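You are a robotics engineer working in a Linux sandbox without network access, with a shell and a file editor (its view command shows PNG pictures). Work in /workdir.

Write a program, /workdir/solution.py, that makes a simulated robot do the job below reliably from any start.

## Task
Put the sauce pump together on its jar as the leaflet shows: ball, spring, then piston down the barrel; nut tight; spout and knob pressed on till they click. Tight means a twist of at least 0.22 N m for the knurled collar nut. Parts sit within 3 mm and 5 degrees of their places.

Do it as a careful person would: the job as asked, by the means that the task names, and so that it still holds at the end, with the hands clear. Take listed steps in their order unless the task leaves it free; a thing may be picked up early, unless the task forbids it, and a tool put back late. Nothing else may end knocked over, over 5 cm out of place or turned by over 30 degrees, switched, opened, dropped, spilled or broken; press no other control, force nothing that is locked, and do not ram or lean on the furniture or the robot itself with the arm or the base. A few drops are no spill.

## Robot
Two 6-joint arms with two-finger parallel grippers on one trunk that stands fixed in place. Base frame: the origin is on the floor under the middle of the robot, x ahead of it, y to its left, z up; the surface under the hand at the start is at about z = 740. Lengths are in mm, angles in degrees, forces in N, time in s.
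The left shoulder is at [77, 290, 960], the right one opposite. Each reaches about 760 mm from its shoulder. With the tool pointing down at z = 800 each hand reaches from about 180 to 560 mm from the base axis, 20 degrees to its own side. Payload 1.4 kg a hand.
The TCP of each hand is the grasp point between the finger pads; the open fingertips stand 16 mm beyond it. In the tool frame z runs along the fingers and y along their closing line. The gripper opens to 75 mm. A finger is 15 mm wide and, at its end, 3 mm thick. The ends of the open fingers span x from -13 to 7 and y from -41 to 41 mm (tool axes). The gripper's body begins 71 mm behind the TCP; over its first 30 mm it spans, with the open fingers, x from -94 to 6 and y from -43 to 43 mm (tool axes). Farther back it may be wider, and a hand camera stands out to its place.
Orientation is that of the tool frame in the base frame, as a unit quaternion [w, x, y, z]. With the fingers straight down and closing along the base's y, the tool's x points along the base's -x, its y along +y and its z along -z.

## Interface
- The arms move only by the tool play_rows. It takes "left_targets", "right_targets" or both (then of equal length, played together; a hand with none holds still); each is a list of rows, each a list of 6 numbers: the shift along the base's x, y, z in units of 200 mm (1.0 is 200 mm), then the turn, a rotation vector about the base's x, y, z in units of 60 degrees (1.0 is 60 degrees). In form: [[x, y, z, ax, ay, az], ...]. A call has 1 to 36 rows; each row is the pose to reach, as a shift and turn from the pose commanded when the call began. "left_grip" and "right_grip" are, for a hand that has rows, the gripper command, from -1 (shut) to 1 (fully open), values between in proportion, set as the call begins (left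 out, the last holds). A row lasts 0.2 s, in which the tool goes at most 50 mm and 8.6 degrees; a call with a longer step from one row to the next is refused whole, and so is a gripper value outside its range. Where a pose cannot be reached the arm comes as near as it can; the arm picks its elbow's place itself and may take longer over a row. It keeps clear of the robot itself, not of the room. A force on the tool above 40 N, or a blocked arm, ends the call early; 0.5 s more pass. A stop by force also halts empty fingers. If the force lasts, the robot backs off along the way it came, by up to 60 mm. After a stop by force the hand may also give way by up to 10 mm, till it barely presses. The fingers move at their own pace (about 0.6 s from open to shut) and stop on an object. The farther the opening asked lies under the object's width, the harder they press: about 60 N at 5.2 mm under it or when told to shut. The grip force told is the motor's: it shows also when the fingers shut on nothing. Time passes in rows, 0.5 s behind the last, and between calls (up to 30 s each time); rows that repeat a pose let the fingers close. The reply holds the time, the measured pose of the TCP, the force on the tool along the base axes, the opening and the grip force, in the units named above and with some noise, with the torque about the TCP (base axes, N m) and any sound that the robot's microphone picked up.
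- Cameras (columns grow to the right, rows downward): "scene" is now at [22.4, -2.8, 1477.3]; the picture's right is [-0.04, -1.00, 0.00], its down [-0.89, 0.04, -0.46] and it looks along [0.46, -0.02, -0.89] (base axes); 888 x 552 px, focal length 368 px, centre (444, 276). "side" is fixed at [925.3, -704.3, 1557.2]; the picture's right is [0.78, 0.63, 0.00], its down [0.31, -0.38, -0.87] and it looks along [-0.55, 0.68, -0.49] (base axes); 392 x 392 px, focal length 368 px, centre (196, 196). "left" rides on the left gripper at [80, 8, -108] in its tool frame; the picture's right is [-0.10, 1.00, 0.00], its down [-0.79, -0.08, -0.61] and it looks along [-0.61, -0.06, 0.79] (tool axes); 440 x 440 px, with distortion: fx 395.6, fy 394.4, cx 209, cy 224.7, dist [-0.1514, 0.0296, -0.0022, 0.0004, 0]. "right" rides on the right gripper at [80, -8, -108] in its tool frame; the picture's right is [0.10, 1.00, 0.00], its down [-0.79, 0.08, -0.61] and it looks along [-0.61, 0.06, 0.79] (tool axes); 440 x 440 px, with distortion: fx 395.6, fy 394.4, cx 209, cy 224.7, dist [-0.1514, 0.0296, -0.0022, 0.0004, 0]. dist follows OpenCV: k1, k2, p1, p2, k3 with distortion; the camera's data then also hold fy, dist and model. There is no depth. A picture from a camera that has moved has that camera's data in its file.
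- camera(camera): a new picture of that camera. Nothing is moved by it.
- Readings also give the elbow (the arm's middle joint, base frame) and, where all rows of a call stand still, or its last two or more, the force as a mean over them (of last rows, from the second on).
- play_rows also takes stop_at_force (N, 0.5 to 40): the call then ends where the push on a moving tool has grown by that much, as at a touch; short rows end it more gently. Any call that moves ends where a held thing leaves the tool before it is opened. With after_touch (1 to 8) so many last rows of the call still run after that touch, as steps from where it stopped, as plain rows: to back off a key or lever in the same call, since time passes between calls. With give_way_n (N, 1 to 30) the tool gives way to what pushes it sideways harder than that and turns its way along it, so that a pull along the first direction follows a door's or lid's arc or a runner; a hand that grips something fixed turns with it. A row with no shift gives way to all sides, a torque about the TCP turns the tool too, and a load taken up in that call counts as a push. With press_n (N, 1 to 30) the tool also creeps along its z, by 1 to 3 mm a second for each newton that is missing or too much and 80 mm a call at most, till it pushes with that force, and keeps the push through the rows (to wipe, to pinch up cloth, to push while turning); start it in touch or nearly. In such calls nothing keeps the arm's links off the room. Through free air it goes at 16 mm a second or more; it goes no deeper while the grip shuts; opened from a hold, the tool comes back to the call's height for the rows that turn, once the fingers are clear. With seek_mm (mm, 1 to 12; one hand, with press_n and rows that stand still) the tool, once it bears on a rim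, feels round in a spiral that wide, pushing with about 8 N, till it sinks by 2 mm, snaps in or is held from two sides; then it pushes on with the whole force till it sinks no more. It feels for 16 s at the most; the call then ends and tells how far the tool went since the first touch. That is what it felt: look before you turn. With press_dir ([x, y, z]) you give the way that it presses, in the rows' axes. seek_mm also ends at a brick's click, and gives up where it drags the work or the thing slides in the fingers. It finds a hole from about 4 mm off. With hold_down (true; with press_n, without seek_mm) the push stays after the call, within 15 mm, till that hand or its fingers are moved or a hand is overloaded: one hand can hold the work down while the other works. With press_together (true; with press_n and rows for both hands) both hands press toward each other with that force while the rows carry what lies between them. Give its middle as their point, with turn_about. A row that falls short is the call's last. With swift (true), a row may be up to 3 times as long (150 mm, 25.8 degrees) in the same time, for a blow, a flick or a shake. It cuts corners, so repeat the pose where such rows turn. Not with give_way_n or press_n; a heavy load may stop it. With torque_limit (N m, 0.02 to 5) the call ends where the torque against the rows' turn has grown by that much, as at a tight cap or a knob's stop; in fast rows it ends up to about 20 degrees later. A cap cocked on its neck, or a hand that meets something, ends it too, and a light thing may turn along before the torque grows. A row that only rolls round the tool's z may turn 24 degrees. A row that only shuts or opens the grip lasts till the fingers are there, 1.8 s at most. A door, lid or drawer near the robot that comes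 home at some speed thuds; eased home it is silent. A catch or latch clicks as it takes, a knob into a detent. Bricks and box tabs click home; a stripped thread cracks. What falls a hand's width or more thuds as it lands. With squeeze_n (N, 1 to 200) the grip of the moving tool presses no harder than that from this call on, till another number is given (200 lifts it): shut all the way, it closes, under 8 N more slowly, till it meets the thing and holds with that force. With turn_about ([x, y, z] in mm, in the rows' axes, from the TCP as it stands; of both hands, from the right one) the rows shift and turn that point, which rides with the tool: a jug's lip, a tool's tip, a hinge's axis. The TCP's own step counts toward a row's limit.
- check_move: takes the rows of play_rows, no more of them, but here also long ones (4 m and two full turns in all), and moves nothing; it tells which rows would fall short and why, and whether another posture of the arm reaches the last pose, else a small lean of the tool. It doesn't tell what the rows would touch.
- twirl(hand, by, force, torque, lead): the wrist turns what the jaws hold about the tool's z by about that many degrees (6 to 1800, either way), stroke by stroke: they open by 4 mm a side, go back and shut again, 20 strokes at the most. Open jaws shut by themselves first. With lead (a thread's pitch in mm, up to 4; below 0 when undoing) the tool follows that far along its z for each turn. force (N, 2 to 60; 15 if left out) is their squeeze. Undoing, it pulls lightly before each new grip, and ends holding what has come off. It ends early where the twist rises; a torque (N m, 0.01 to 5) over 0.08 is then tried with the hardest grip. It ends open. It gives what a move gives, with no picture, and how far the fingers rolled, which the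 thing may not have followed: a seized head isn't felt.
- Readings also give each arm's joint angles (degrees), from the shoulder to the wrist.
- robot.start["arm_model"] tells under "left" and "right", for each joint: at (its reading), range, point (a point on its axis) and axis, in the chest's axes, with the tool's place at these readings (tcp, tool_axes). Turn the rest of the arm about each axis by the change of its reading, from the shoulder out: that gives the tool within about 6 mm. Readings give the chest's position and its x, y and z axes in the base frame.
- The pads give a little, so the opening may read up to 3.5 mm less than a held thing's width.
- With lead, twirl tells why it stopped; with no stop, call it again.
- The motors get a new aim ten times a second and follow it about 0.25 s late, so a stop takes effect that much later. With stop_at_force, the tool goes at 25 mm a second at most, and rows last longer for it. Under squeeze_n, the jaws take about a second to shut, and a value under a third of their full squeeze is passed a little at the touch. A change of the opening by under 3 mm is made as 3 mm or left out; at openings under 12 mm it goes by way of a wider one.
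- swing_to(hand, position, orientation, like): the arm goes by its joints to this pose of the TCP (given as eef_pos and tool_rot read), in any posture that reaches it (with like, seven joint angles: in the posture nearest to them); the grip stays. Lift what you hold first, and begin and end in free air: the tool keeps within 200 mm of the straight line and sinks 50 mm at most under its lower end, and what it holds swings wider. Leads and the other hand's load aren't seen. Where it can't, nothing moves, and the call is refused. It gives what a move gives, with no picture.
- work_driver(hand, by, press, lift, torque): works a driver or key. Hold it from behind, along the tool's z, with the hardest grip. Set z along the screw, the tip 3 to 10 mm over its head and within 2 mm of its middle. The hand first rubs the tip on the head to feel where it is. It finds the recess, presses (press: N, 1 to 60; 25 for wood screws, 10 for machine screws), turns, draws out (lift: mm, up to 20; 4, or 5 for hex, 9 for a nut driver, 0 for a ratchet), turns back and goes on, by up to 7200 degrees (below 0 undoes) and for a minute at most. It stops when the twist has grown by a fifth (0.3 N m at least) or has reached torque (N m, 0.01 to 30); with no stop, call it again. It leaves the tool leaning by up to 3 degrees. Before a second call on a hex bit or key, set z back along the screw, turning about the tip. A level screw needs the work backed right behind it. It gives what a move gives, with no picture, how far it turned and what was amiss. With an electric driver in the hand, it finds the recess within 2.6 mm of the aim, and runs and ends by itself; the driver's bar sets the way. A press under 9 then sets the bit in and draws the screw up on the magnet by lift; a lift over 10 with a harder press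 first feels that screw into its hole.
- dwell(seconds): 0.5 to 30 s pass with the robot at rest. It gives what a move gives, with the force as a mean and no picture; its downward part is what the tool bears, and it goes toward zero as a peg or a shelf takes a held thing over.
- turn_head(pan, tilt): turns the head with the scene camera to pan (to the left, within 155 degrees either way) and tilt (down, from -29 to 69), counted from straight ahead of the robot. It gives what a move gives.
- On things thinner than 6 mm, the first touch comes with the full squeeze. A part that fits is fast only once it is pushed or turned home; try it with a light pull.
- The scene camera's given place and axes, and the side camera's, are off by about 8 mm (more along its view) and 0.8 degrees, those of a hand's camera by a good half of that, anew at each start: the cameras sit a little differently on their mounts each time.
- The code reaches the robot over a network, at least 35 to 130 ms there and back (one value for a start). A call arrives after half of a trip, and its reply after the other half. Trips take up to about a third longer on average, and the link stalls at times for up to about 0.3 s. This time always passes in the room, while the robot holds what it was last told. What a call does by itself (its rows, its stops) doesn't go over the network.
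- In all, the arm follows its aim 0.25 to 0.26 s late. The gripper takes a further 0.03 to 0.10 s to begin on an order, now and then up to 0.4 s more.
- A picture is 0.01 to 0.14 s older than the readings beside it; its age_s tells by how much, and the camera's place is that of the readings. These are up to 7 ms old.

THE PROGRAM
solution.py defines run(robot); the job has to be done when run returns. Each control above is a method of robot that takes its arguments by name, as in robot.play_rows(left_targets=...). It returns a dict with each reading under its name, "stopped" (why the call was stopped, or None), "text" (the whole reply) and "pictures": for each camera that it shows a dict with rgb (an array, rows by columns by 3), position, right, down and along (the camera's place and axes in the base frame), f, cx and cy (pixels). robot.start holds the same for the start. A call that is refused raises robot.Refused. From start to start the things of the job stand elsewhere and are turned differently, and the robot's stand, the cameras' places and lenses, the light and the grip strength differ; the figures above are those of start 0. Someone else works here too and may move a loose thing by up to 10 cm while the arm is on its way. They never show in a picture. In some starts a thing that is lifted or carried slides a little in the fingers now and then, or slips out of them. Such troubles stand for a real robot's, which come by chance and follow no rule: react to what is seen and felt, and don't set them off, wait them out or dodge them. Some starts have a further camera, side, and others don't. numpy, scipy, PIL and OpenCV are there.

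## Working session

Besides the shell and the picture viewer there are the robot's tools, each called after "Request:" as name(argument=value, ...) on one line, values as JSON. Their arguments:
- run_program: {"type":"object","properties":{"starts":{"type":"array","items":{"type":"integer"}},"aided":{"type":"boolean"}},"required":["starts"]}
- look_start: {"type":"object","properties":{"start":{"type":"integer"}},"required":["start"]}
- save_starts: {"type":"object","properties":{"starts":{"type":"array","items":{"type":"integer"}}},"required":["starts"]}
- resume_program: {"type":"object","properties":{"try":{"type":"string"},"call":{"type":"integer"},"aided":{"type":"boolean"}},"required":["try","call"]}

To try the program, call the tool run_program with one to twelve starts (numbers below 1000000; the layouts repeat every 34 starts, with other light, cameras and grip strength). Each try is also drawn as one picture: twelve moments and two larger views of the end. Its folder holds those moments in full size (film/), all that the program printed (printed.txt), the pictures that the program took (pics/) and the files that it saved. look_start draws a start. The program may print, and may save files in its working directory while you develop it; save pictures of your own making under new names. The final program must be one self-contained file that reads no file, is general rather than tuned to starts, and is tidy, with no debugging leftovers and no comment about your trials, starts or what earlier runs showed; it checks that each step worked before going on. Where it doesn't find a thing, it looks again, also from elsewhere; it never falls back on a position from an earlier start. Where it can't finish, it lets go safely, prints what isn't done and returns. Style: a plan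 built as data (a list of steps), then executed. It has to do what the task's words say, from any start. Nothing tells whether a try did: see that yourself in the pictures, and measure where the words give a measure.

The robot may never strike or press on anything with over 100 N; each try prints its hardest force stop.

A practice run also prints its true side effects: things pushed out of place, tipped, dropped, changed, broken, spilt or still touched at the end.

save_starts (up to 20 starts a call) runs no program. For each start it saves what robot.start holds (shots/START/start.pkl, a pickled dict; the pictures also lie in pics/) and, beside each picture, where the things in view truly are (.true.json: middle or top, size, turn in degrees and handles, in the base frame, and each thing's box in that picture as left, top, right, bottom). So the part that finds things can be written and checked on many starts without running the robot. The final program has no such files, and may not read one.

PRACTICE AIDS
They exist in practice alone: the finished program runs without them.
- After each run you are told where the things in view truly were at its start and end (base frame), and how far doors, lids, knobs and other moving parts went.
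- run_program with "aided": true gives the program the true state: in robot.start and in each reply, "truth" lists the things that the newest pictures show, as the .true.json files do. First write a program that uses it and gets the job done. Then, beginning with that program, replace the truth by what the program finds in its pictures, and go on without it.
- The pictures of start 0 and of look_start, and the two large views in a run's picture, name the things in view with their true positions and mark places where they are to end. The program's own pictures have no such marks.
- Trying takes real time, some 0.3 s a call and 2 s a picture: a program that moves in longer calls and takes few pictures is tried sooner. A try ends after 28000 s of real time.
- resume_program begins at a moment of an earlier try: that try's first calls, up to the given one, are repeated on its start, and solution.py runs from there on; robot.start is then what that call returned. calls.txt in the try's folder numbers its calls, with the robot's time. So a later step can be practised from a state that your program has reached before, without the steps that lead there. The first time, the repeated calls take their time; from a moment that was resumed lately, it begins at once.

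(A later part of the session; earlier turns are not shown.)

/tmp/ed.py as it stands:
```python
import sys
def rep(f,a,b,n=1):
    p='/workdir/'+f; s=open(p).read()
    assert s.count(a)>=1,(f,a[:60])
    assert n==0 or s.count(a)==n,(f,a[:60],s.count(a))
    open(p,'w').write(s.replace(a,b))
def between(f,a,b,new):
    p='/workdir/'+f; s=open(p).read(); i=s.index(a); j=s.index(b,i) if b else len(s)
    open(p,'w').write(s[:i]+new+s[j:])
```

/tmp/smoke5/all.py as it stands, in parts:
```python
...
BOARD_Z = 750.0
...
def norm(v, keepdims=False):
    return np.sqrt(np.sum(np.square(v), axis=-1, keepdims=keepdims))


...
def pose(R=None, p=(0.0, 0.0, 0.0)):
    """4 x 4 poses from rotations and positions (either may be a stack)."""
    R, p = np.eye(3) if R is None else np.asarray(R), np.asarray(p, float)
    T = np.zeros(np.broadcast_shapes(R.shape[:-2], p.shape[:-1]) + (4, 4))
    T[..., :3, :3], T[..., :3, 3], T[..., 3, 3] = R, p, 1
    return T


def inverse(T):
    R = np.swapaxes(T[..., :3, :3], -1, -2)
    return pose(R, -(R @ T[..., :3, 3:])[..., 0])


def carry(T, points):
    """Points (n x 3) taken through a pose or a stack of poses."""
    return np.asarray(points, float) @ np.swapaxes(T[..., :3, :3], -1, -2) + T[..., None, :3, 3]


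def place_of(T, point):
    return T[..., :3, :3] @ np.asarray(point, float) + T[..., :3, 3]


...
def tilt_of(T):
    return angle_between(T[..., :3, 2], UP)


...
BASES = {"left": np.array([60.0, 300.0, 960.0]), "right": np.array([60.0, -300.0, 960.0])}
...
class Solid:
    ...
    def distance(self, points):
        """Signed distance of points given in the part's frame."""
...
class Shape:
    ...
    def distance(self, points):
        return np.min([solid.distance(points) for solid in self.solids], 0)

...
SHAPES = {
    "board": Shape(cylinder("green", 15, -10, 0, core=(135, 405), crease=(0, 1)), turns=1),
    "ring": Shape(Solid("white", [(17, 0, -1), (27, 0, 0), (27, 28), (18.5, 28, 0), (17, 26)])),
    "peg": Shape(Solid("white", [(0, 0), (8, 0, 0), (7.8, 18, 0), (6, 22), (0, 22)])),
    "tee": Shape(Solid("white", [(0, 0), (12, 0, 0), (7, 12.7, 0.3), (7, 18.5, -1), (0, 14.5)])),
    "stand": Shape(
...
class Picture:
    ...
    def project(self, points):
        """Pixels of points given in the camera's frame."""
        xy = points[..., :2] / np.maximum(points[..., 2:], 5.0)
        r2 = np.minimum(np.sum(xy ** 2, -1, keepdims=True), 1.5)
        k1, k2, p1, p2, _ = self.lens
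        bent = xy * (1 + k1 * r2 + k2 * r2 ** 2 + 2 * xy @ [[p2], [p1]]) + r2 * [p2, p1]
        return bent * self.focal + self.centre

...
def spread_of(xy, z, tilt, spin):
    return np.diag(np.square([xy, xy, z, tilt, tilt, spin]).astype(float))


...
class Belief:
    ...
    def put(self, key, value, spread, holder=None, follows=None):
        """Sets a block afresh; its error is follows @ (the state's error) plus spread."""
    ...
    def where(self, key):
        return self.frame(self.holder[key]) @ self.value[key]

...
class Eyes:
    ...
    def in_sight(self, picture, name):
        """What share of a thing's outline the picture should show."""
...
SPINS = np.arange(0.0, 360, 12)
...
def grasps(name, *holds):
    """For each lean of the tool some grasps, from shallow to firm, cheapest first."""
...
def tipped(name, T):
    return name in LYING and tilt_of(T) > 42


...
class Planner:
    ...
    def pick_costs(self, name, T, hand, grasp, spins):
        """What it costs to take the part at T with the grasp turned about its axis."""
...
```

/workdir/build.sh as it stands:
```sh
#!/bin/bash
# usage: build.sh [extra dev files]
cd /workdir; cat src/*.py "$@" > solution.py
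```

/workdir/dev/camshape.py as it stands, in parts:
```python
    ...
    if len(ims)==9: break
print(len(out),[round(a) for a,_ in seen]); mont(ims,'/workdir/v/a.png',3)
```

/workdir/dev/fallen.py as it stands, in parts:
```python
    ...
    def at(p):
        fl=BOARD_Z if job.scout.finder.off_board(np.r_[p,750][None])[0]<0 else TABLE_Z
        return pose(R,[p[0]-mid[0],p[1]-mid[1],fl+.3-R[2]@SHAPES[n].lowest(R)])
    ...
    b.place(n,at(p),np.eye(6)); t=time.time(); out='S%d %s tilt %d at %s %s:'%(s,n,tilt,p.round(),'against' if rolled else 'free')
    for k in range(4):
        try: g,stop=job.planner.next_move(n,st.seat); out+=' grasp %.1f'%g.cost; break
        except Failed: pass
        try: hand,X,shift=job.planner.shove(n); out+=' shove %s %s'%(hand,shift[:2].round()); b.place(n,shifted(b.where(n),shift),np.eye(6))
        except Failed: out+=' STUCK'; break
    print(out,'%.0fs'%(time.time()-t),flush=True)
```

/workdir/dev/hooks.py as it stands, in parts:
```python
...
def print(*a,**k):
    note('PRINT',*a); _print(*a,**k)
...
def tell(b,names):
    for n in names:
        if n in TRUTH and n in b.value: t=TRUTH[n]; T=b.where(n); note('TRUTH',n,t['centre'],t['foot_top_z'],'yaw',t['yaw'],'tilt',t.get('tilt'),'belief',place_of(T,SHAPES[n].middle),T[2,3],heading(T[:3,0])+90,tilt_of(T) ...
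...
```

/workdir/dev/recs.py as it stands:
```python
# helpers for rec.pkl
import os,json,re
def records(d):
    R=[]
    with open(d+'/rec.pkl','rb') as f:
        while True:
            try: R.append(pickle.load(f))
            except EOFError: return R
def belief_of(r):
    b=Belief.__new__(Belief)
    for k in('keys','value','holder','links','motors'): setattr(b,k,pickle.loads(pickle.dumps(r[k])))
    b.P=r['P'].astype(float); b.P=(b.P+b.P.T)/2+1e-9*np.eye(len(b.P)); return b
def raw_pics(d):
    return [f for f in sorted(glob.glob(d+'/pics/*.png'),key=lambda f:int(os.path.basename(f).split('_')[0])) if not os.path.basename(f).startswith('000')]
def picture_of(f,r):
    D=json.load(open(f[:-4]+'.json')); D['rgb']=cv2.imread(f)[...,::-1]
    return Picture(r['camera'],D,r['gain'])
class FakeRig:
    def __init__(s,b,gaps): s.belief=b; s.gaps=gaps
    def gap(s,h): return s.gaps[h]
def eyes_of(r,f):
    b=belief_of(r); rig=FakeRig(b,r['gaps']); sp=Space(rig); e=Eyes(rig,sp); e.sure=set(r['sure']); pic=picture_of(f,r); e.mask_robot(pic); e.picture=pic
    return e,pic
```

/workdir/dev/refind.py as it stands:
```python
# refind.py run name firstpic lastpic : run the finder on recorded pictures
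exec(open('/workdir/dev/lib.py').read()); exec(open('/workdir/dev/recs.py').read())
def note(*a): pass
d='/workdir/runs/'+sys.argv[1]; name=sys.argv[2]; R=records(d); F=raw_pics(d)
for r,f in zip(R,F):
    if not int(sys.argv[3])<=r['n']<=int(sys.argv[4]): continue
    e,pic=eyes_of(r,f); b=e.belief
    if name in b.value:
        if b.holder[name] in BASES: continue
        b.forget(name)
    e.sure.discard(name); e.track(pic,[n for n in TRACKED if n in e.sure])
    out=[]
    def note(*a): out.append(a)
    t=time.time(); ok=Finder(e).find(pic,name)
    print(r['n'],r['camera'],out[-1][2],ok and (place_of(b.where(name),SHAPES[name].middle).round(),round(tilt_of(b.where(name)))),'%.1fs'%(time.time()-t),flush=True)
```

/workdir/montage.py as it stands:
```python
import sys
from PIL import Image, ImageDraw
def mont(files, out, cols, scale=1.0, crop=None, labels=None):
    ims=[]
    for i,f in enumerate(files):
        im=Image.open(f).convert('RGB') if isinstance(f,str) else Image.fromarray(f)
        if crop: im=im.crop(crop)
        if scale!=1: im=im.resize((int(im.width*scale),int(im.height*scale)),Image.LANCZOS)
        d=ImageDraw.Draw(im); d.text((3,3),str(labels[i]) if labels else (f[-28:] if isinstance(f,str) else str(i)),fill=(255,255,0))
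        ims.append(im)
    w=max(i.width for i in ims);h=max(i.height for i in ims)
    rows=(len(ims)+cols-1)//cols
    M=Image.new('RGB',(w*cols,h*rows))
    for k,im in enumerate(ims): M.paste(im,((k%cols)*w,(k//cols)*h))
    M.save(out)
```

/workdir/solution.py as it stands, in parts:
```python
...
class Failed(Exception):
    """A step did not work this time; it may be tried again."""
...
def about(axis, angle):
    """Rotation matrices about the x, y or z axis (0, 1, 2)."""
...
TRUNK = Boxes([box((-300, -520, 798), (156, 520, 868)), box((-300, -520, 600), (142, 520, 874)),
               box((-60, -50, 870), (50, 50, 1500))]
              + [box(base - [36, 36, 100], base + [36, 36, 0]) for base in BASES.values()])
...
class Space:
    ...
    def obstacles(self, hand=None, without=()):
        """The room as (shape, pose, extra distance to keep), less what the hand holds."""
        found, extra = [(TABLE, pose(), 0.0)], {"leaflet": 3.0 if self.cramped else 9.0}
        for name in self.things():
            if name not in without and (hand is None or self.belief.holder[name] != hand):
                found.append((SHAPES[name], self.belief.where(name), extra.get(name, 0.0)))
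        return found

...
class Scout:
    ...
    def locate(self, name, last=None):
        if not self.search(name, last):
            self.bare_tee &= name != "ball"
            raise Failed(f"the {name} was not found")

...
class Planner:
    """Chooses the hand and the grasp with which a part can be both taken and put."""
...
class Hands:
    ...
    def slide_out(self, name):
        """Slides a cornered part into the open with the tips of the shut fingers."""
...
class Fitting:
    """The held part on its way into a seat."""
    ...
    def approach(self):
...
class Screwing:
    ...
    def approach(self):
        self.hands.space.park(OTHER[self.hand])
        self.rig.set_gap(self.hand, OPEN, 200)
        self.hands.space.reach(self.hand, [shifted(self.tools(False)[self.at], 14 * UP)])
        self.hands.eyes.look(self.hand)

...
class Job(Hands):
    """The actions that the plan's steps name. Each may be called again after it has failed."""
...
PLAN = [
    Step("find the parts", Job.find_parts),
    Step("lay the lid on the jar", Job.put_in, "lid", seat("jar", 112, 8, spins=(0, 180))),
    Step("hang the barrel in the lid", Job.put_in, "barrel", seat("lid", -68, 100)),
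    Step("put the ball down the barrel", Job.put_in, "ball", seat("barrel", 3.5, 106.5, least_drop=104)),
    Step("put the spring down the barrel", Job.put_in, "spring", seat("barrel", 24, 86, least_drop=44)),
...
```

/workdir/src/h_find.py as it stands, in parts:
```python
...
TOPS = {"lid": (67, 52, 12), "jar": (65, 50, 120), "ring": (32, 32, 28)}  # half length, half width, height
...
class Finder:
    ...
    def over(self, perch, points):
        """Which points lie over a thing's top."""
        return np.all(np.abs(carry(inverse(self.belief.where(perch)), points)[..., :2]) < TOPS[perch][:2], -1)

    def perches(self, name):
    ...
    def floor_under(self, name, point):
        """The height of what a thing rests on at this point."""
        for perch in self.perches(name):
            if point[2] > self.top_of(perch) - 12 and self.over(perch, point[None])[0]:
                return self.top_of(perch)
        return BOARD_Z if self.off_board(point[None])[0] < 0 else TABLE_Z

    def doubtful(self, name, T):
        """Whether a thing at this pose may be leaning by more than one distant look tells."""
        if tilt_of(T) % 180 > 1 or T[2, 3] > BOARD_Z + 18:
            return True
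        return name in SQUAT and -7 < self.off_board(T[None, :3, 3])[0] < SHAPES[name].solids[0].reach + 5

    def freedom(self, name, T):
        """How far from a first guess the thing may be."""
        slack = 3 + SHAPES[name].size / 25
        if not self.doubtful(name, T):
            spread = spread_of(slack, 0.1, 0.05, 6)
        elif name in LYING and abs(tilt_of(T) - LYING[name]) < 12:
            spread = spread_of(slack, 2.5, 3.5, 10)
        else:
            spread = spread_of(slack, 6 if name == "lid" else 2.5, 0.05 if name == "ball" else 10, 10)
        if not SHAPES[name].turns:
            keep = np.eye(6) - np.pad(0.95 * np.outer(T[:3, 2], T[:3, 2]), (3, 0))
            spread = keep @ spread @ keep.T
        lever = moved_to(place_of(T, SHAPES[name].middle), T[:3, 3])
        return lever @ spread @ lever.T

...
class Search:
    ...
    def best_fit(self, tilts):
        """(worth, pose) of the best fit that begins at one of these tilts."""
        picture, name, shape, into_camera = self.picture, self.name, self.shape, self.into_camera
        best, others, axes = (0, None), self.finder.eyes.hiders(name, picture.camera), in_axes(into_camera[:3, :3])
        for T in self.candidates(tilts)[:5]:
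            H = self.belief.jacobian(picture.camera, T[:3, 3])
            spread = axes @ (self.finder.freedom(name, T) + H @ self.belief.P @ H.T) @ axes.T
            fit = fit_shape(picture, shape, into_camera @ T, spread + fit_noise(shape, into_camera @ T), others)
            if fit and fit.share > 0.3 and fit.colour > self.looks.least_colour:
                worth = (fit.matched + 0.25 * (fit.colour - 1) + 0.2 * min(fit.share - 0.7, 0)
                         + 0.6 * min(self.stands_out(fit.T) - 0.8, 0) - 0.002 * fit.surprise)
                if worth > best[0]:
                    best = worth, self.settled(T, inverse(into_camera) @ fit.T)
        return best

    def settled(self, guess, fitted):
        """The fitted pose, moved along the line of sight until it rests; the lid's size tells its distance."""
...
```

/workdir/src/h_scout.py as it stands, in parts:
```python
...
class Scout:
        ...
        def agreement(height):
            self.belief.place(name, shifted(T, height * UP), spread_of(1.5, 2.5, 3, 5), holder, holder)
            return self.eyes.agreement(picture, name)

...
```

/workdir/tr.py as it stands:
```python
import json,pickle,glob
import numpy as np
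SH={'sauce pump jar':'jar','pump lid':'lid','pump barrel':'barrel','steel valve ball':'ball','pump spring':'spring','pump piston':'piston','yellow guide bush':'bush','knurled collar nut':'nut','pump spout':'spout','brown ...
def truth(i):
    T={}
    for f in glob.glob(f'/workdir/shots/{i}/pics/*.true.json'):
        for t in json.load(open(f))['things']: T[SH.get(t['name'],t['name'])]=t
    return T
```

```bash
cd /workdir && for r in 043_start318 044_start323 046_start327; do echo $r; grep -E 'PRINT|find|sure|==|TRUTH|gap|in hand|seated|set down' runs/$r/log.txt | cut -c1-150 | head -22; done
```

```text
043_start318
[395] find nut 0.80 (array([ 463.4, -153.1,  763.4]), 29)
[398] find nut 0.81 (array([ 464.6, -155.8,  782. ]), 178)
[401] sure nut [ 465.5 -153.7  764.5] 178.98
[401] == nut right 3.87 lean 145.0 w 55.8 to None
[411] gap 53.8 36.4
[413] in hand [ 0.8 -0.  -1.4 -0.2  0.2 -0.2] 53.8
[418] in hand [ 1.3 -0.  -1.4  0.1 -1.8  0.1] 53.8
[421] in hand [ 1.5 -0.  -1.   0.2 -2.9  0.2] 53.8
[422] set down [ 0.6 -1.4 -1.4  0.  -0.5 83.6] [ 0.6 -0.6  1.6]
[428] sure nut [ 417.3 -234.   777.8] 88.27
[429] == nut right 1.42 lean 76.0 w 55.8 to lid
[437] gap 54.9 36.3
[439] in hand [-0.  -0.1  0.2  0.1  0.2 -0. ] 54.9
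[447] in hand [-0.3 -0.1  0.4  0.1  0.2 -0. ] 54.9
[454] in hand [-0.2 -0.1  0.3  0.1  0.1 -0. ] 54.9
[464] seated nut [ 0.3  0.5 -0.3] 0.7 144.49
[464] TRUTH nut [404.0, -50.0, 907.0] [892.0, 923.0] yaw -140.0 tilt 0 belief [407.  -45.9 906.9] 891.43 204.25 0.27
[464] PRINT The pump is together.
044_start323
[74] find lid 0.82 (array([497.9, 121. , 766.7]), 22)
[77] find lid 0.75 (array([498.9, 120.7, 765.2]), 21)
[80] sure lid [496.5 115.6 780.6] 21.35
[80] == lid left 1.72 lean 15.0 w 42.6 to jar
[89] gap 43.5 57.4
[91] in hand [ 0.5  0.   0.5  0.2  0.1 -0.1] 43.5
[100] in hand [ 0.6  0.   0.4  0.3  0.1 -0.1] 43.5
[107] in hand [ 0.5  0.1  0.4  0.3 -0.1 -0. ] 43.5
[114] in hand [ 0.5  0.1  0.4  0.3 -0.  -0. ] 43.5
[121] in hand [ 0.4  0.1  0.4  0.2 -0.1 -0. ] 43.5
[127] seated lid [ 0.7  0.5 -0. ] 0.36 -0.04
[127] TRUTH lid [398.0, 14.0, 878.0] [862.0, 894.0] yaw -145.0 tilt 0 belief [398.7  15.5 878. ] 861.98 35.38 0.32
[127] PRINT The pump is together.
046_start327
[199] find spring 0.78 (array([366.5, 275.1, 879.8]), 32)
[202] find spring 0.82 (array([290.1, 173. , 874.4]), 3)
[205] find spring 0.66 (array([291.9, 172.4, 898.8]), 102)
[208] find spring 0.78 (array([290.2, 172.6, 874. ]), 1)
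[211] sure spring [289.8 172.8 905.9] 0.35
[211] == spring left 0.1 lean 10.0 w 23 to barrel
[220] gap 22.1 15.0
[222] in hand [ 1.7  0.1 -0.8  0.5  2.8 -0.3] 22.1
[229] in hand [ 0.9  0.2 -1.   0.7  1.5 -0.3] 22.1
[236] in hand [ 0.9  0.2 -1.1  0.8  1.4 -0.4] 22.1
[245] PRINT The pump is together.
```

```bash
cd /workdir && grep -E '^\[(16[1-7]|31[0-9])\]' runs/045_start325/log.txt | grep -E 'ball|pic' | cut -c1-140; sed -n 140,360p src/d_vision.py; grep -n -A22 'class MirrorBall' src/b_shapes.py
```

```text
[161] pic 44 scene jar 0.90/1 lid 0.91/1 board 0.94/1 nut 0.92/0 ring 0.92/0 barrel 0.89/3 bush 0.89/2 spout 0.85/0 piston 0.88/0 knob 0.89/
[161] find ball 0.81 (array([406.1, -52.5, 874.5]), 0)
[161] pic 44 scene ball 0.88/2
[164] pic 45 right jar 0.90/1 lid 0.83/1 board 0.92/1 nut 0.92/1 ring 0.92/1 barrel 0.88/0 bush 0.87/2 piston 0.91/0
[164] find ball 0.72 (array([ 466.4, -131.3,  874.5]), 0)
[164] pic 45 right ball 0.84/3
[167] pic 46 right lid 0.87/4 board 0.89/1 ring 0.88/0 barrel 0.86/1 piston 0.91/0 spring 0.86/0
[167] pic 46 right !ball 0.32/10
[167] find ball 0.60 (array([466.4, -55.2, 874.5]), 0)
[310] pic 78 scene jar 0.90/1 lid 0.91/1 board 0.94/0 nut 0.92/0 ring 0.92/0 barrel 0.89/2 bush 0.89/2 spout 0.86/0 piston 0.88/0 knob 0.89/
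[310] find ball 0.81 (array([405.9, -52.5, 874.3]), 0)
[310] pic 78 scene ball 0.88/1
[313] pic 79 right jar 0.91/1 lid 0.83/1 board 0.92/1 nut 0.92/1 ring 0.92/0 barrel 0.88/2 bush 0.88/2 piston 0.91/0
[313] find ball 0.75 (array([406.8, -51.4, 874.3]), 0)
[313] pic 79 right ball 0.83/1
[316] pic 80 right jar 0.92/2 lid 0.88/6 board 0.89/1 ring 0.92/0 barrel 0.87/0 bush 0.87/2 piston 0.90/0 knob 0.87/1
[316] find ball 0.75 (array([408.4, -53.9, 874.3]), 0)
[316] pic 80 right ball 0.83/0
[319] pic 81 right jar 0.90/0 lid 0.85/0 board 0.92/1 nut 0.92/0 ring 0.91/1 barrel 0.88/1 bush 0.88/3 piston 0.91/0
[319] find ball 0.74 (array([ 465.4, -129.7,  874.3]), 0)
[319] pic 81 right ball 0.85/4
        xy = points[..., :2] / np.maximum(points[..., 2:], 5.0)
        r2 = np.minimum(np.sum(xy ** 2, -1, keepdims=True), 1.5)
        k1, k2, p1, p2, _ = self.lens
        bent = xy * (1 + k1 * r2 + k2 * r2 ** 2 + 2 * xy @ [[p2], [p1]]) + r2 * [p2, p1]
        return bent * self.focal + self.centre

    def ray(self, uv, rounds=5):
        """Directions, in the camera's frame, through pixels."""
        rays = np.concatenate([(uv - self.centre) / self.focal, np.ones_like(uv[..., :1])], -1)
        for _ in range(rounds):
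            rays[..., :2] += (uv - self.project(rays * 100)) / self.focal
        return rays

    def shows(self, uv, depth):
        ij = np.clip(np.rint(uv).astype(int), 0, self.size - 1)
        inside = np.all((uv >= 3) & (uv < self.size - 4), -1)
        return inside & (self.clear[ij[..., 1], ij[..., 0]] > depth)

    def block(self, corners, grow):
        """Marks what lies behind a convex piece of the robot (corners in the camera's frame)."""
        if corners[:, 2].min() < 10:
            return
        uv = self.project((corners[:, None] + corners).reshape(-1, 3) / 2)
        hull = cv2.convexHull(np.rint(np.clip(uv, -3e3, 3e3)).astype(np.int32))
        mask = cv2.fillConvexPoly(np.zeros(self.clear.shape, np.uint8), hull, 1)
        v, u = np.nonzero(cv2.polylines(mask, [hull], True, 1, 2 * grow + 1))
        planes = ConvexHull(corners).equations
        planes = planes[planes[:, 3] > 0]
        slope = self.ray(np.c_[u, v].astype(float), 2) @ planes[:, :3].T
        depth = np.max(planes[:, 3] / np.maximum(-slope, 1e-3), -1, initial=0)
        self.clear[v, u] = np.minimum(self.clear[v, u], np.minimum(depth, corners[:, 2].max()) - 1)


def coil_step(picture, T):
    """The step in pixels from one coil of the spring at T to the next."""
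    middle = SHAPES["spring"].middle
    return np.diff(picture.project(carry(T, [middle, middle + SPRING_PITCH * UP])), axis=0)[0]


class View:
    """A shape as a picture should show it, at the pose T in the camera's frame."""

    def __init__(self, picture, shape, T, others=(), by_coils=False):
        self.picture, self.shape, self.T = picture, shape, T
        self.depth = max(place_of(T, shape.middle)[2], 40.0)
        eye = inverse(T)[:3, 3]
        spacing = min(max(4 * self.depth / picture.focal[0], shape.size / 28), shape.spacing)
        rows = np.vstack([solid.outline(eye, spacing) for solid in shape.solids])
        facing = np.sum(shape.normals * unit(eye - shape.points), -1) > 0.25
        facing = np.flatnonzero(facing)[::max(1, facing.sum() // 120)]
        points = np.vstack([rows[:, :3], shape.points[facing]])
        own = ~shape.hides(points, eye)
        seen = own & (carry(T, points)[:, 2] > 20)
        for other, other_T in others:
            relative = inverse(other_T) @ T
            some = np.flatnonzero(seen)
            seen[some] = ~other.hides(carry(relative, points[some]), place_of(relative, eye), -0.6)
        self.whole = rows[own[:len(rows)], 9].sum() + 1e-6
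        self.rows, self.skin = rows[seen[:len(rows)]], facing[seen[len(rows):]]
        self.wiry, self.edges = shape.solids[0].colour == "wire", picture.edges
        if self.wiry:
            self.wire, self.edges = picture.coils(coil_step(picture, T)) if by_coils else picture.wire(self.depth)

    def colour(self, name):
        return self.wire if name == "wire" else self.picture.colours[name]

    def lines(self, T):
        """Camera-frame points, pixels and outward pixel normals of the edges at pose T."""
        points = carry(T, self.rows[:, :3])
        uv = self.picture.project(points)
        along, outward = [self.picture.project(points + 0.2 * self.rows[:, k:k + 3] @ T[:3, :3].T) - uv
                          for k in (3, 6)]
        normals = unit(along[:, ::-1] * [1, -1])
        return points, uv, normals * np.where(np.sum(normals * outward, -1) < 0, -1, 1)[:, None]

    def share(self):
        """How much of the outline is in sight."""
        points, uv, _ = self.lines(self.T)
        return self.rows[self.picture.shows(uv, points[:, 2]), 9].sum() / self.whole

    def scores(self, shifts, T=None):
        """How well edges and colours agree (0 to 1 each) for pixel shifts of the model."""
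        T, picture = self.T if T is None else T, self.picture
        shifts = np.asarray(shifts, int)

        def mean_of(maps, layers, points, weights):
            ij = np.rint(picture.project(points)).astype(int)[None] + shifts[:, None]
            shown = picture.shows(ij, points[:, 2]) * weights
            ij = np.clip(ij, 0, picture.size - 1)
            total = (maps[layers, ij[..., 1], ij[..., 0]] * shown).sum(1)
            missing = 0.25 * (weights.sum() - shown.sum(1)) + 1
            return (total + 0.1 * missing) / (shown.sum(1) + missing)

        points, uv, normals = self.lines(T)
        step = 1 if len(shifts) == 1 else max(1, len(uv) // 110)
        layers = np.rint(heading(normals) / 22.5).astype(int) % 8
        edge = mean_of(self.edges.oriented(), layers[::step], points[::step], self.rows[::step, 9])
        if len(self.skin) == 0:
            return edge, 0 * edge
        names, layers = np.unique(self.shape.colours[self.skin], return_inverse=True)
        inner = carry(T, self.shape.points[self.skin])
        weights = np.array([COLOUR_WEIGHT.get(name, 1.0) for name in names])[layers]
        colour = mean_of(np.stack([self.colour(n) for n in names]), layers, inner, weights)
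        return edge, colour

    def jacobian(self, T):
        """Pixels along the edges' normals for each unit of a nudge to T."""
        points, uv, normals = self.lines(T)
        scaled = normals * self.picture.focal / points[:, 2:]
        pull = np.c_[scaled, -np.sum(scaled * points[:, :2], -1) / points[:, 2]]
        return np.c_[pull, np.cross(points - T[:3, 3], pull) * RAD], uv, normals


COLOUR_WEIGHT = {"steel": 0.35}


@dataclass
class Fit:
    T: np.ndarray            # the pose found, in the camera's frame
    information: np.ndarray  # what the edges tell about a nudge to it
    matched: float           # share of the edges in sight that were found
    colour: float
    surprise: float          # squared Mahalanobis distance from the expected pose
    share: float
    accepted: bool = False

    @property
    def merit(self):
        return self.matched + 0.6 * self.colour - 0.006 * self.surprise


def refine(view, T, expected, spread, widths):
    """Moves the model from T onto the nearest edges, held by the prior (expected, spread)."""
    stiffness = np.zeros((7, 7))
    stiffness[:6, :6] = np.linalg.inv(spread)
    stiffness[6, 6] = 1 / (0.8 if view.wiry else 0.3) ** 2
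    swell, offsets = 0.0, np.arange(-9, 9.1, 0.5)
    for width in widths:
        J, uv, normals = view.jacobian(T)
        J = np.c_[J, view.rows[:, 10]]
        across, strength = view.edges.profiles(uv, normals, offsets)
        left, middle, right = across[:, :-2], across[:, 1:-1], across[:, 2:]
        peak = (middle > left) & (middle >= right)
        places = offsets[1:-1] + 0.25 * (right - left) / np.maximum(2 * middle - left - right, 1e-6) * peak
        quality = peak * strength[:, 1:-1] ** 2
        base = view.rows[:, 9] * view.picture.shows(uv, carry(T, view.rows[:, :3])[:, 2])
        scale = min(1.0, 45 / max(base.sum(), 1)) / (1.0 if view.wiry else 0.55) ** 2
        off = np.r_[difference(T, expected), swell]
        step = np.zeros(7)
        for _ in range(4):
            misses = places - (J @ step + swell * J[:, 6])[:, None]
            odds = quality * np.exp(-0.5 * (misses / width) ** 2)
            found = odds.sum(1) / (odds.sum(1) + 0.04)
            miss = (odds * misses).sum(1) / (odds.sum(1) + 1e-9)
            weighted = J.T * base * found * scale
            step += np.linalg.solve(weighted @ J + stiffness, weighted @ miss - stiffness @ (off + step))
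        T, swell = nudged(T, step[:6]), swell + step[6]
    full = weighted @ J
    information = full[:6, :6] - np.outer(full[:6, 6], full[6, :6]) / (full[6, 6] + stiffness[6, 6])
    off = difference(T, expected)
    return Fit(T, information, float(base @ found / (base.sum() + 2)),
               float(view.scores([[0, 0]], T)[1][0]), float(off @ stiffness[:6, :6] @ off),
               float(base.sum() / view.whole))


def fit_shape(picture, shape, expected, spread, others=()):
    """Finds a shape near its expected pose (camera frame); None if too little is in sight."""
    ways, middle = [False], place_of(expected, shape.middle)
    if shape is SHAPES["spring"] and 38 < angle_between(middle, expected[:3, 2]) < 142:
        if middle[2] < 200:
            ways = [True]
        elif norm(coil_step(picture, expected)) > 4.5:
            ways = [False, True]
    fits = [fit_outline(picture, shape, expected, spread, others, by_coils) for by_coils in ways]
    return max(filter(None, fits), key=lambda fit: fit.merit, default=None)


def fit_outline(picture, shape, expected, spread, others, by_coils):
    view = View(picture, shape, expected, others, by_coils)
    if len(view.rows) < 10:
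        return None
    uv = view.lines(expected)[1]
    anchor = view.rows[np.all((uv > -30) & (uv < picture.size + 30), -1), :3]
    if len(anchor) < 10:
        return None
    # The prior splits into what shifts the whole outline and what changes its form.
    centre = place_of(expected, anchor.mean(0))
    to_pixels = np.c_[np.eye(2), -centre[:2] / centre[2]] * picture.focal[0] / centre[2]
    S = to_pixels @ np.c_[np.eye(3), -skew(centre - expected[:3, 3]) * RAD]
    shift_spread = S @ spread @ S.T
    lift = spread @ S.T @ np.linalg.inv(shift_spread)
    rest = spread - lift @ S @ spread
    J = view.jacobian(expected)[0]
    blur = np.sqrt(np.mean(np.sum(J @ rest * J, -1)))
    sigma = np.minimum(np.sqrt(np.diag(shift_spread)), 35)
    stride = 1 if sigma.max() < 4 else 2
    shifts = np.array(list(itertools.product(
        *[stride * np.arange(-n, n + 1) for n in (3.3 * sigma / stride + 2).astype(int)])))
    unlikely = np.sum(shifts @ np.linalg.inv(shift_spread + np.eye(2)) * shifts, -1)
    shifts, unlikely = shifts[unlikely < 14], unlikely[unlikely < 14]
    values, vectors = np.linalg.eigh(rest)
    draws = np.random.RandomState(0).randn(int(np.clip(3 * (blur - 1), 0, 14)), 6)
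    draws = draws * np.sqrt(np.maximum(values, 0)) @ vectors.T
    starts = []
    for draw in np.vstack([np.zeros(6), draws]):
        edge, colour = view.scores(shifts, nudged(expected, draw))
        score = edge + 0.5 * colour - 0.004 * unlikely
        for _ in range(1 if len(draws) else 2):
            best = score.argmax()
            starts.append((score[best], nudged(expected, draw + lift @ shifts[best])))
            score = np.where(norm(shifts - shifts[best]) < 4, -1, score)
    starts.sort(key=lambda start: -start[0])
    starts = [T for score, T in starts[:5] if score > starts[0][0] - 0.12]
    widths = (3.5, 2.5, 1.6, 1.0) if blur > 1.2 else (1.6, 1.0)
    best = max((refine(view, T, expected, spread, widths) for T in starts), key=lambda fit: fit.merit)
    view = View(picture, shape, best.T, others, by_coils)
    if len(view.rows) < 10:
        return None
    return refine(view, best.T, expected, spread, (1.2, 0.9, 0.8))


147:class MirrorBall(Solid):
148-    """Its clearest edge is the line at which it stops mirroring the board."""
149-
150-    def __init__(self, radius):
151-        turns = np.linspace(0, np.pi, 17)
152-        super().__init__("mirror", [(round(radius * np.sin(t), 3), -radius * np.cos(t), 0) for t in turns],
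153-                         at=pose(p=[0, 0, radius]))
154-        self.size = radius
155-
156-    def outline(self, eye, spacing):
157-        rim = super().outline(eye, spacing)
158-        rim[:, 9] *= 0.4
159-        to_eye = unit(eye - self.middle)
160-        horizon = unit(self.ring(1.0, -0.12, 0.17)[0])
161-        normals = unit(horizon + to_eye)
162-        along = unit(np.roll(normals, -1, 0) - np.roll(normals, 1, 0))
163-        weight = ramp(normals @ to_eye, 0.35, 0.55)
164-        line = np.c_[self.middle + self.size * normals, along, normals - UP, weight, 0 * weight]
165-        return np.vstack([rim, line[weight > 0]])
166-
167-
168-def tube(colour, radius, path):
169-    """Round pieces along a path; only their flanks and the last rim count as edges."""
```

```bash
cd /workdir && python3 - <<'E'
exec(open('/workdir/dev/lib.py').read()); exec(open('/workdir/dev/recs.py').read())
def note(*a): pass
d='/workdir/runs/045_start325'; R=records(d); F=raw_pics(d); F=F[len(F)-len(R):] if len(F)>len(R) else F; tiles=[]
print(len(R),len(F),R[0]['n'],F[0])
for r,f in zip(R,F):
    if r['n'] not in (44,45,46,79,80,81): continue
    e,pic=eyes_of(r,f); b=e.belief
    b.put('ball',pose(p=[406.5,-52,874.2]),spread_of(2,1,.05,.05))
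    p=place_of(inverse(b.where(pic.camera)),np.array([406.5,-52,881.5])); print(r['n'],b.where(pic.camera)[:3,3].round(),e.in_sight(pic,'ball'),round(e.agreement(pic,'ball'),2))
    uv=pic.project(p[None])[0]
    h=int(100*pic.focal[0]/p[2]); u,v=uv.astype(int)+300
    t=cv2.resize(cv2.copyMakeBorder(pic.rgb.astype(np.uint8),300,300,300,300,0)[v-h:v+h,u-h:u+h],(320,320),interpolation=cv2.INTER_CUBIC)
    cv2.putText(t,'%d %s %d'%(r['n'],pic.camera,p[2]),(2,14),0,.5,(255,255,0)); tiles.append(t)
cv2.imwrite('/workdir/v/a.png',np.hstack(tiles[:7])[...,::-1])
E
```

```text
120 120 42 /workdir/runs/045_start325/pics/187_scene.png
44 [  32.    2. 1458.] 0.9999999753408045 0.88
45 [ 299.   66. 1062.] 0.9999999749928532 0.8
46 [ 350. -242. 1060.] 0.0 0.0
79 [ 299.   66. 1063.] 0.9999999750201157 0.81
80 [ 252.    6. 1057.] 0.999999973867882 0.85
81 [ 301.   67. 1059.] 0.9999999746547766 0.0
```

View /workdir/v/a.png

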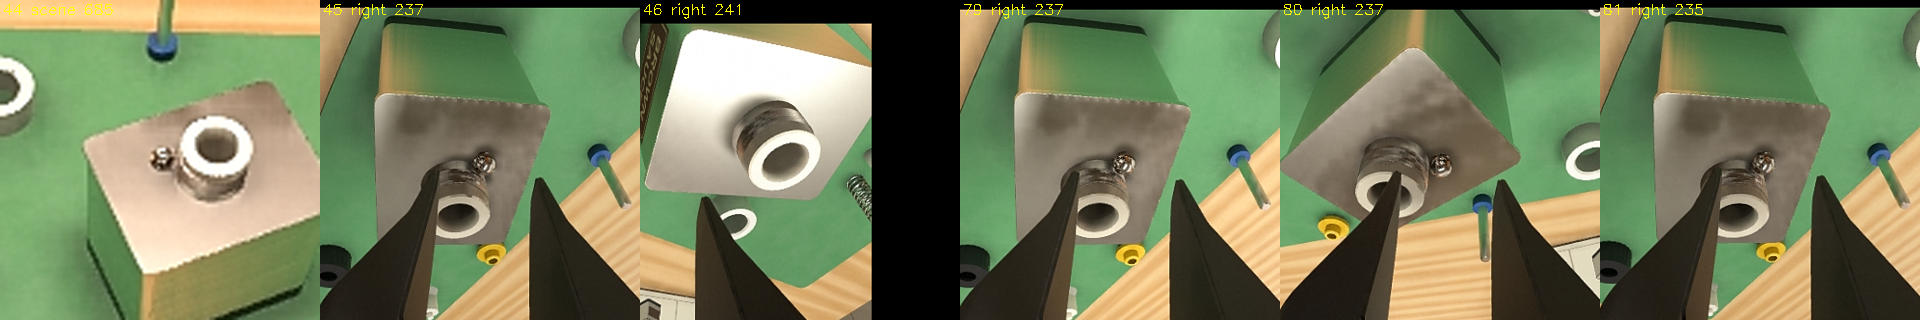

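```bash
cd /workdir && pkill -f fallen.py; cat > /tmp/e.py <<'E'
exec(open('/workdir/dev/ed.py').read())
f='src/h_find.py'
rep(f,'''        return np.all(np.abs(carry(inverse(self.belief.where(perch)), points)[..., :2]) < TOPS[perch][:2], -1)
''','''        beyond = np.abs(carry(inverse(self.belief.where(perch)), points)[..., :2]) - TOPS[perch][:2]
        return norm(np.maximum(beyond + 14, 0)) < 12.5
''')
rep(f,'''        if tilt_of(T) % 180 > 1 or T[2, 3] > BOARD_Z + 18:
            return True
''','''        if tilt_of(T) % 180 > 1 or T[2, 3] > BOARD_Z + 18:
            return name != "ball"
''')
rep(f,'''spread_of(slack, 6 if name == "lid" else 2.5, 0.05 if name == "ball" else 10, 10)''','''spread_of(slack, 6 if name == "lid" else 2.5, 10, 10)''')
rep(f,'''                if worth > best[0]:
                    best = worth, self.settled(T, inverse(into_camera) @ fit.T)
''','''                T = self.settled(T, inverse(into_camera) @ fit.T)
                stays = self.perch != "lid" or self.finder.over("lid", place_of(T, shape.middle))
                if stays and worth > best[0]:
                    best = worth, T
''')
rep(f,"self.over(perch, point[None])[0]","self.over(perch, point[None]).all()")
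rep(f,"""self.finder.over("lid", place_of(T, shape.middle))""","""self.finder.over("lid", carry(T, [shape.middle])).all()""")
E
python3 /tmp/e.py; python3 dev/refind.py 045_start325 ball 44 47; python3 dev/refind.py 045_start325 ball 79 83; python3 - <<'E'
s=open('/workdir/dev/fallen.py').read()
s=s.replace("""    for k in range(4):
""","""    out+=' by '+min([(sh.distance(carry(inverse(X)@at(p),SHAPES[n].points)).min(),next((k for k in SHAPES if SHAPES[k] is sh),'trunk')) for sh,X,_ in obs if sh is not SHAPES['board'] or at(p)[2,3]<748])[1]
    for k in range(4):
""").replace("""        except Failed: pass
""","""        except Failed:
            if not tipped(n,b.where(n)): out+=' (pick alone %.1f)'%min(job.planner.pick_costs(n,b.where(n),h,g,SPINS).min() for g in grasps(n) for h in BASES)
""")
open('/workdir/dev/fallen.py','w').write(s)
E
export OMP_NUM_THREADS=1 OPENBLAS_NUM_THREADS=1; (timeout 240 python3 dev/fallen.py 4 400 ball > v/fallen1.txt 2>&1 & timeout 240 python3 dev/fallen.py 5 400 ball > v/fallen2.txt 2>&1; wait); cat v/fallen[12].txt | wc -l; cat v/fallen[12].txt | grep -E 'shove|STUCK|Error'; cat v/fallen[12].txt | grep against | awk '{for(i=1;i<NF;i++) if($i=="by") print $(i+1)}' | sort | uniq -c | tr '\n' ';'
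```

```text
44 scene 0.81 (array([406., -52., 882.]), 0) 0.6s
45 right 0.72 (array([406., -50., 882.]), 0) 0.6s
46 right 0.72 (array([707., 538., 747.]), 0) 0.6s
47 right 0.64 False 0.3s
79 right 0.75 (array([407., -52., 882.]), 0) 0.4s
80 right 0.74 (array([408., -54., 882.]), 0) 0.4s
81 right 0.00 False 0.3s
82 right 0.72 (array([706., 538., 747.]), 0) 0.4s
83 right 0.47 False 0.5s
206
S32 ball tilt 0 at [591. 174.] against: by piston (pick alone inf) STUCK 6s
S22 ball tilt 0 at [ 281. -342.] against: by knob (pick alone inf) shove right [ 0. 75.] (pick alone 1.3) STUCK 7s
S5 ball tilt 0 at [641. 118.] free: by leaflet (pick alone inf) STUCK 5s
S269 ball tilt 0 at [421. -12.] against: by jar (pick alone inf) STUCK 8s
S26 ball tilt 0 at [270. 224.] against: by jar (pick alone inf) STUCK 7s
S267 ball tilt 0 at [640. 268.] free: by leaflet (pick alone inf) STUCK 2s
S175 ball tilt 0 at [640. 325.] free: by leaflet (pick alone inf) STUCK 1s
S4 ball tilt 0 at [ 187. -281.] free: by trunk (pick alone 1.7) shove right [ 23. -55.] (pick alone 1.3) STUCK 14s
S267 ball tilt 0 at [411. -57.] against: by jar (pick alone inf) STUCK 8s
S26 ball tilt 0 at [170. 128.] free: by trunk (pick alone inf) STUCK 13s
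S30 ball tilt 0 at [169. 229.] free: by trunk (pick alone inf) STUCK 14s
S33 ball tilt 0 at [ 170. -162.] free: by trunk (pick alone inf) STUCK 15s
S267 ball tilt 0 at [320.  57.] against: by jar (pick alone inf) STUCK 8s
S26 ball tilt 0 at [339. 227.] against: by jar (pick alone inf) STUCK 9s
S4 ball tilt 0 at [461. 110.] against: by jar (pick alone inf) STUCK 5s
S269 ball tilt 0 at [447. 161.] against: by ring (pick alone inf) shove left [31. 74.] grasp 1.4 3s
S23 ball tilt 0 at [520.  46.] against: by bush (pick alone inf) shove left [-7.  7.] (pick alone inf) STUCK 11s
S32 ball tilt 0 at [ 240. -314.] against: by board (pick alone inf) STUCK 4s
S22 ball tilt 0 at [ 287. -318.] against: by board (pick alone inf) STUCK 6s
S32 ball tilt 0 at [489. 127.] against: by jar (pick alone inf) STUCK 5s
S2 ball tilt 0 at [ 264. -108.] against: by nut (pick alone inf) STUCK 3s
S175 ball tilt 0 at [535. 252.] against: by leaflet (pick alone inf) STUCK 7s
S5 ball tilt 0 at [ 203. -242.] against: by nut (pick alone inf) shove right [-32.  13.] (pick alone inf) STUCK 13s
S2 ball tilt 0 at [304. 195.] against: by jar (pick alone inf) STUCK 7s
S4 ball tilt 0 at [243.   5.] against: by board (pick alone inf) STUCK 6s
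S269 ball tilt 0 at [ 170. -112.] free: by trunk (pick alone inf) STUCK 14s
S23 ball tilt 0 at [400. 184.] against: by ring (pick alone inf) shove left [29. 69.] grasp 0.9 6s
S7 ball tilt 0 at [ 435. -298.] against: by knob (pick alone 0.5) shove right [-69. -29.] grasp 2.0 9s
S30 ball tilt 0 at [169. 194.] free: by trunk (pick alone inf) STUCK 14s
S2 ball tilt 0 at [206. 131.] against: by board (pick alone inf) STUCK 7s
S33 ball tilt 0 at [ 467. -232.] against: by stand (pick alone inf) STUCK 7s
S26 ball tilt 0 at [435. 282.] against: by ring (pick alone inf) shove left [ 0. 80.] grasp 0.7 4s
S267 ball tilt 0 at [356. -40.] against: by jar (pick alone inf) STUCK 9s
S32 ball tilt 0 at [466. -20.] against: by jar (pick alone inf) STUCK 6s
S26 ball tilt 0 at [170. -46.] free: by trunk (pick alone inf) STUCK 14s
S16 ball tilt 0 at [ 489. -178.] against: by stand (pick alone 0.8) shove right [-57.  57.] grasp 2.2 5s
S33 ball tilt 0 at [ 169. -423.] free: by trunk (pick alone inf) shove right [ 0. 25.] (pick alone inf) STUCK 13s
S26 ball tilt 0 at [170. 231.] free: by trunk (pick alone inf) STUCK 12s
S267 ball tilt 0 at [ 202. -185.] against: by nut (pick alone inf) STUCK 16s
S5 ball tilt 0 at [640. 396.] free: by leaflet (pick alone inf) STUCK 1s
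     21 board;      5 bush;     13 jar;      7 knob;      6 leaflet;      7 nut;      1 peg;      4 piston;      8 ring;      2 spout;      2 spring;     12 stand;      8 tee;      5 trunk;
```

```bash
cd /workdir; cat > dev/p16.py <<'E'
# probe: forced shoves and put-backs
UNTIL=4; LIMIT=600
_ways=Planner.ways_out
def ways_out(s,name):
    w=_ways(s,name)
    if w: return w
    T=s.belief.where(name); pts=carry(T,SHAPES[name].points); out=[]
    for d in about(2,np.arange(0.,360,45))[:,:,0]:
        g=min(sh.distance(carry(inverse(X),pts+k*d)).min() for k in (15,30,45) for sh,X,_ in s.space.obstacles(without=(name,'board'))[1:]+[(TRUNK,pose(),0)])
        on=np.all(np.abs(place_of(inverse(s.belief.where('board')),T[:3,3]+45*d)[:2])<[115,385])
        if g>25 and on: out.append((g,40*d))
    return [d for g,d in sorted(out,key=lambda o:-o[0])]
Planner.ways_out=ways_out
_find=Job.find_parts
def find_parts(s,step):
    _find(s,step)
    for n in ('piston','knob','nut'):
        try:
            tell(s.belief,[n]); s.slide_out(n); s.scout.locate(n); tell(s.belief,[n])
        except Failed as e: note('PROBE',n,e)
object.__setattr__(PLAN[0],'action',find_parts)
_insert=Fitting.insert; DONE=set(); _stop=Planner.stopovers
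def insert(s,*a,**k):
    if s.name in ('lid','barrel','ball') and s.name not in DONE:
        DONE.add(s.name); s.approach(); s.hands.misfits=2
        if s.name!='lid':
            def none(name,lying): s.planner.__dict__.pop('stopovers') if s.planner.space.cramped else None; return iter(())
            s.planner.stopovers=none
        raise Failed('INJECTED misfit')
    return _insert(s,*a,**k)
Fitting.insert=insert
E
./build.sh dev/hooks.py dev/p16.py; python3 -c "import ast;ast.parse(open('solution.py').read())"; cat dev/smoke.py | head -40
```

```text
# kinematic stand-in for the robot: catches crashes and planning failures.  usage: smoke.py START [checkpoint]
import sys,os,pickle,json,glob,numpy as np,time
sys.path.insert(0,'/workdir')
from scipy.spatial.transform import Rotation as Ro
from tr import truth
os.makedirs('/tmp/smoke'+sys.argv[1],exist_ok=True); os.chdir('/tmp/smoke'+sys.argv[1])
src=''.join(open(f).read() for f in sorted(glob.glob('/workdir/src/*.py'))+['/workdir/dev/hooks.py']); open('all.py','w').write(src)
exec(compile(src,os.getcwd()+'/all.py','exec'))
lib=open('/workdir/dev/lib.py').read(); exec(lib[lib.index('def tpose'):lib.index('def overlay')]); exec(open('/workdir/dev/world.py').read())
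i=int(sys.argv[1]); JOB=[None]
class R:
    class Refused(Exception): pass
    def __init__(s):
        s.start=pickle.load(open(f'/workdir/shots/{i%34}/start.pkl','rb')); s.r={k:v for k,v in s.start.items() if k!='pictures'}
        s.T={h:reading_pose(s.start,h) for h in('left','right')}
        s.m={h:inverse(s.T[h])@camera_pose(s.start['pictures'][h]) for h in s.T}; s.n=0; s.sq=0
    def rep(s,text=''):
        for h,T in s.T.items():
            q=Ro.from_matrix(T[:3,:3]).as_quat(); s.r[h+'_eef_pos']=T[:3,3].tolist(); s.r[h+'_tool_rot']=[q[3],*q[:3]]
        s.r['time_s']=s.n*.2
        return {**s.r,'stopped':None,'text':text,'pictures':{}}
    def play_rows(s,**k):
        f=sys._getframe(); names=[]; grasp=None
        while f: names.append(f.f_code.co_name); grasp=grasp or f.f_locals.get('grasp') or getattr(f.f_locals.get('self'),'grasp',None); f=f.f_back
        for h in s.T:
            if h+'_targets' in k:
                rows=np.array(k[h+'_targets'])*np.r_[[200]*3,[60]*3]; assert 1<=len(rows)<=36
                Ts=np.array([s.T[h]]+[nudged(s.T[h],r) for r in rows]); d=difference(Ts[1:],Ts[:-1])
                assert norm(d[:,:3]).max()<50 and norm(d[:,3:]).max()<8.6,d
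                if solve(h,Ts[1:])[1].min()<-2.5: note('CHECK ROOM',solve(h,Ts[1:])[1].min(),names[2:8])
                s.T[h]=Ts[-1]; s.n+=len(rows)+2.5
                if h+'_grip' in k:
                    g=(k[h+'_grip']+1)*37.5; s.r[h+'_finger_gap']=g or grasp.hold.width-1; s.r[h+'_finger_force']=0 if g else 15; s.sq+=(g==0 and 'screw_tight' in names)
                s.r[h+'_moment']=[0,0,.6*(s.sq>3)]
        return s.rep('heard: snap' if 'press_till_click' in names else 'heard: thud' if 'release' in names else '')
    def check_move(s,**k): return {'text':'every row is in reach'}
    def camera(s,camera):
        d=dict(s.start['pictures'][camera]); d['rgb']=d['rgb'][:24,:24]
        if camera in s.T:
            C=s.T[camera]@s.m[camera]; d.update(position=C[:3,3],right=C[:3,0],down=C[:3,1],along=C[:3,2])
```

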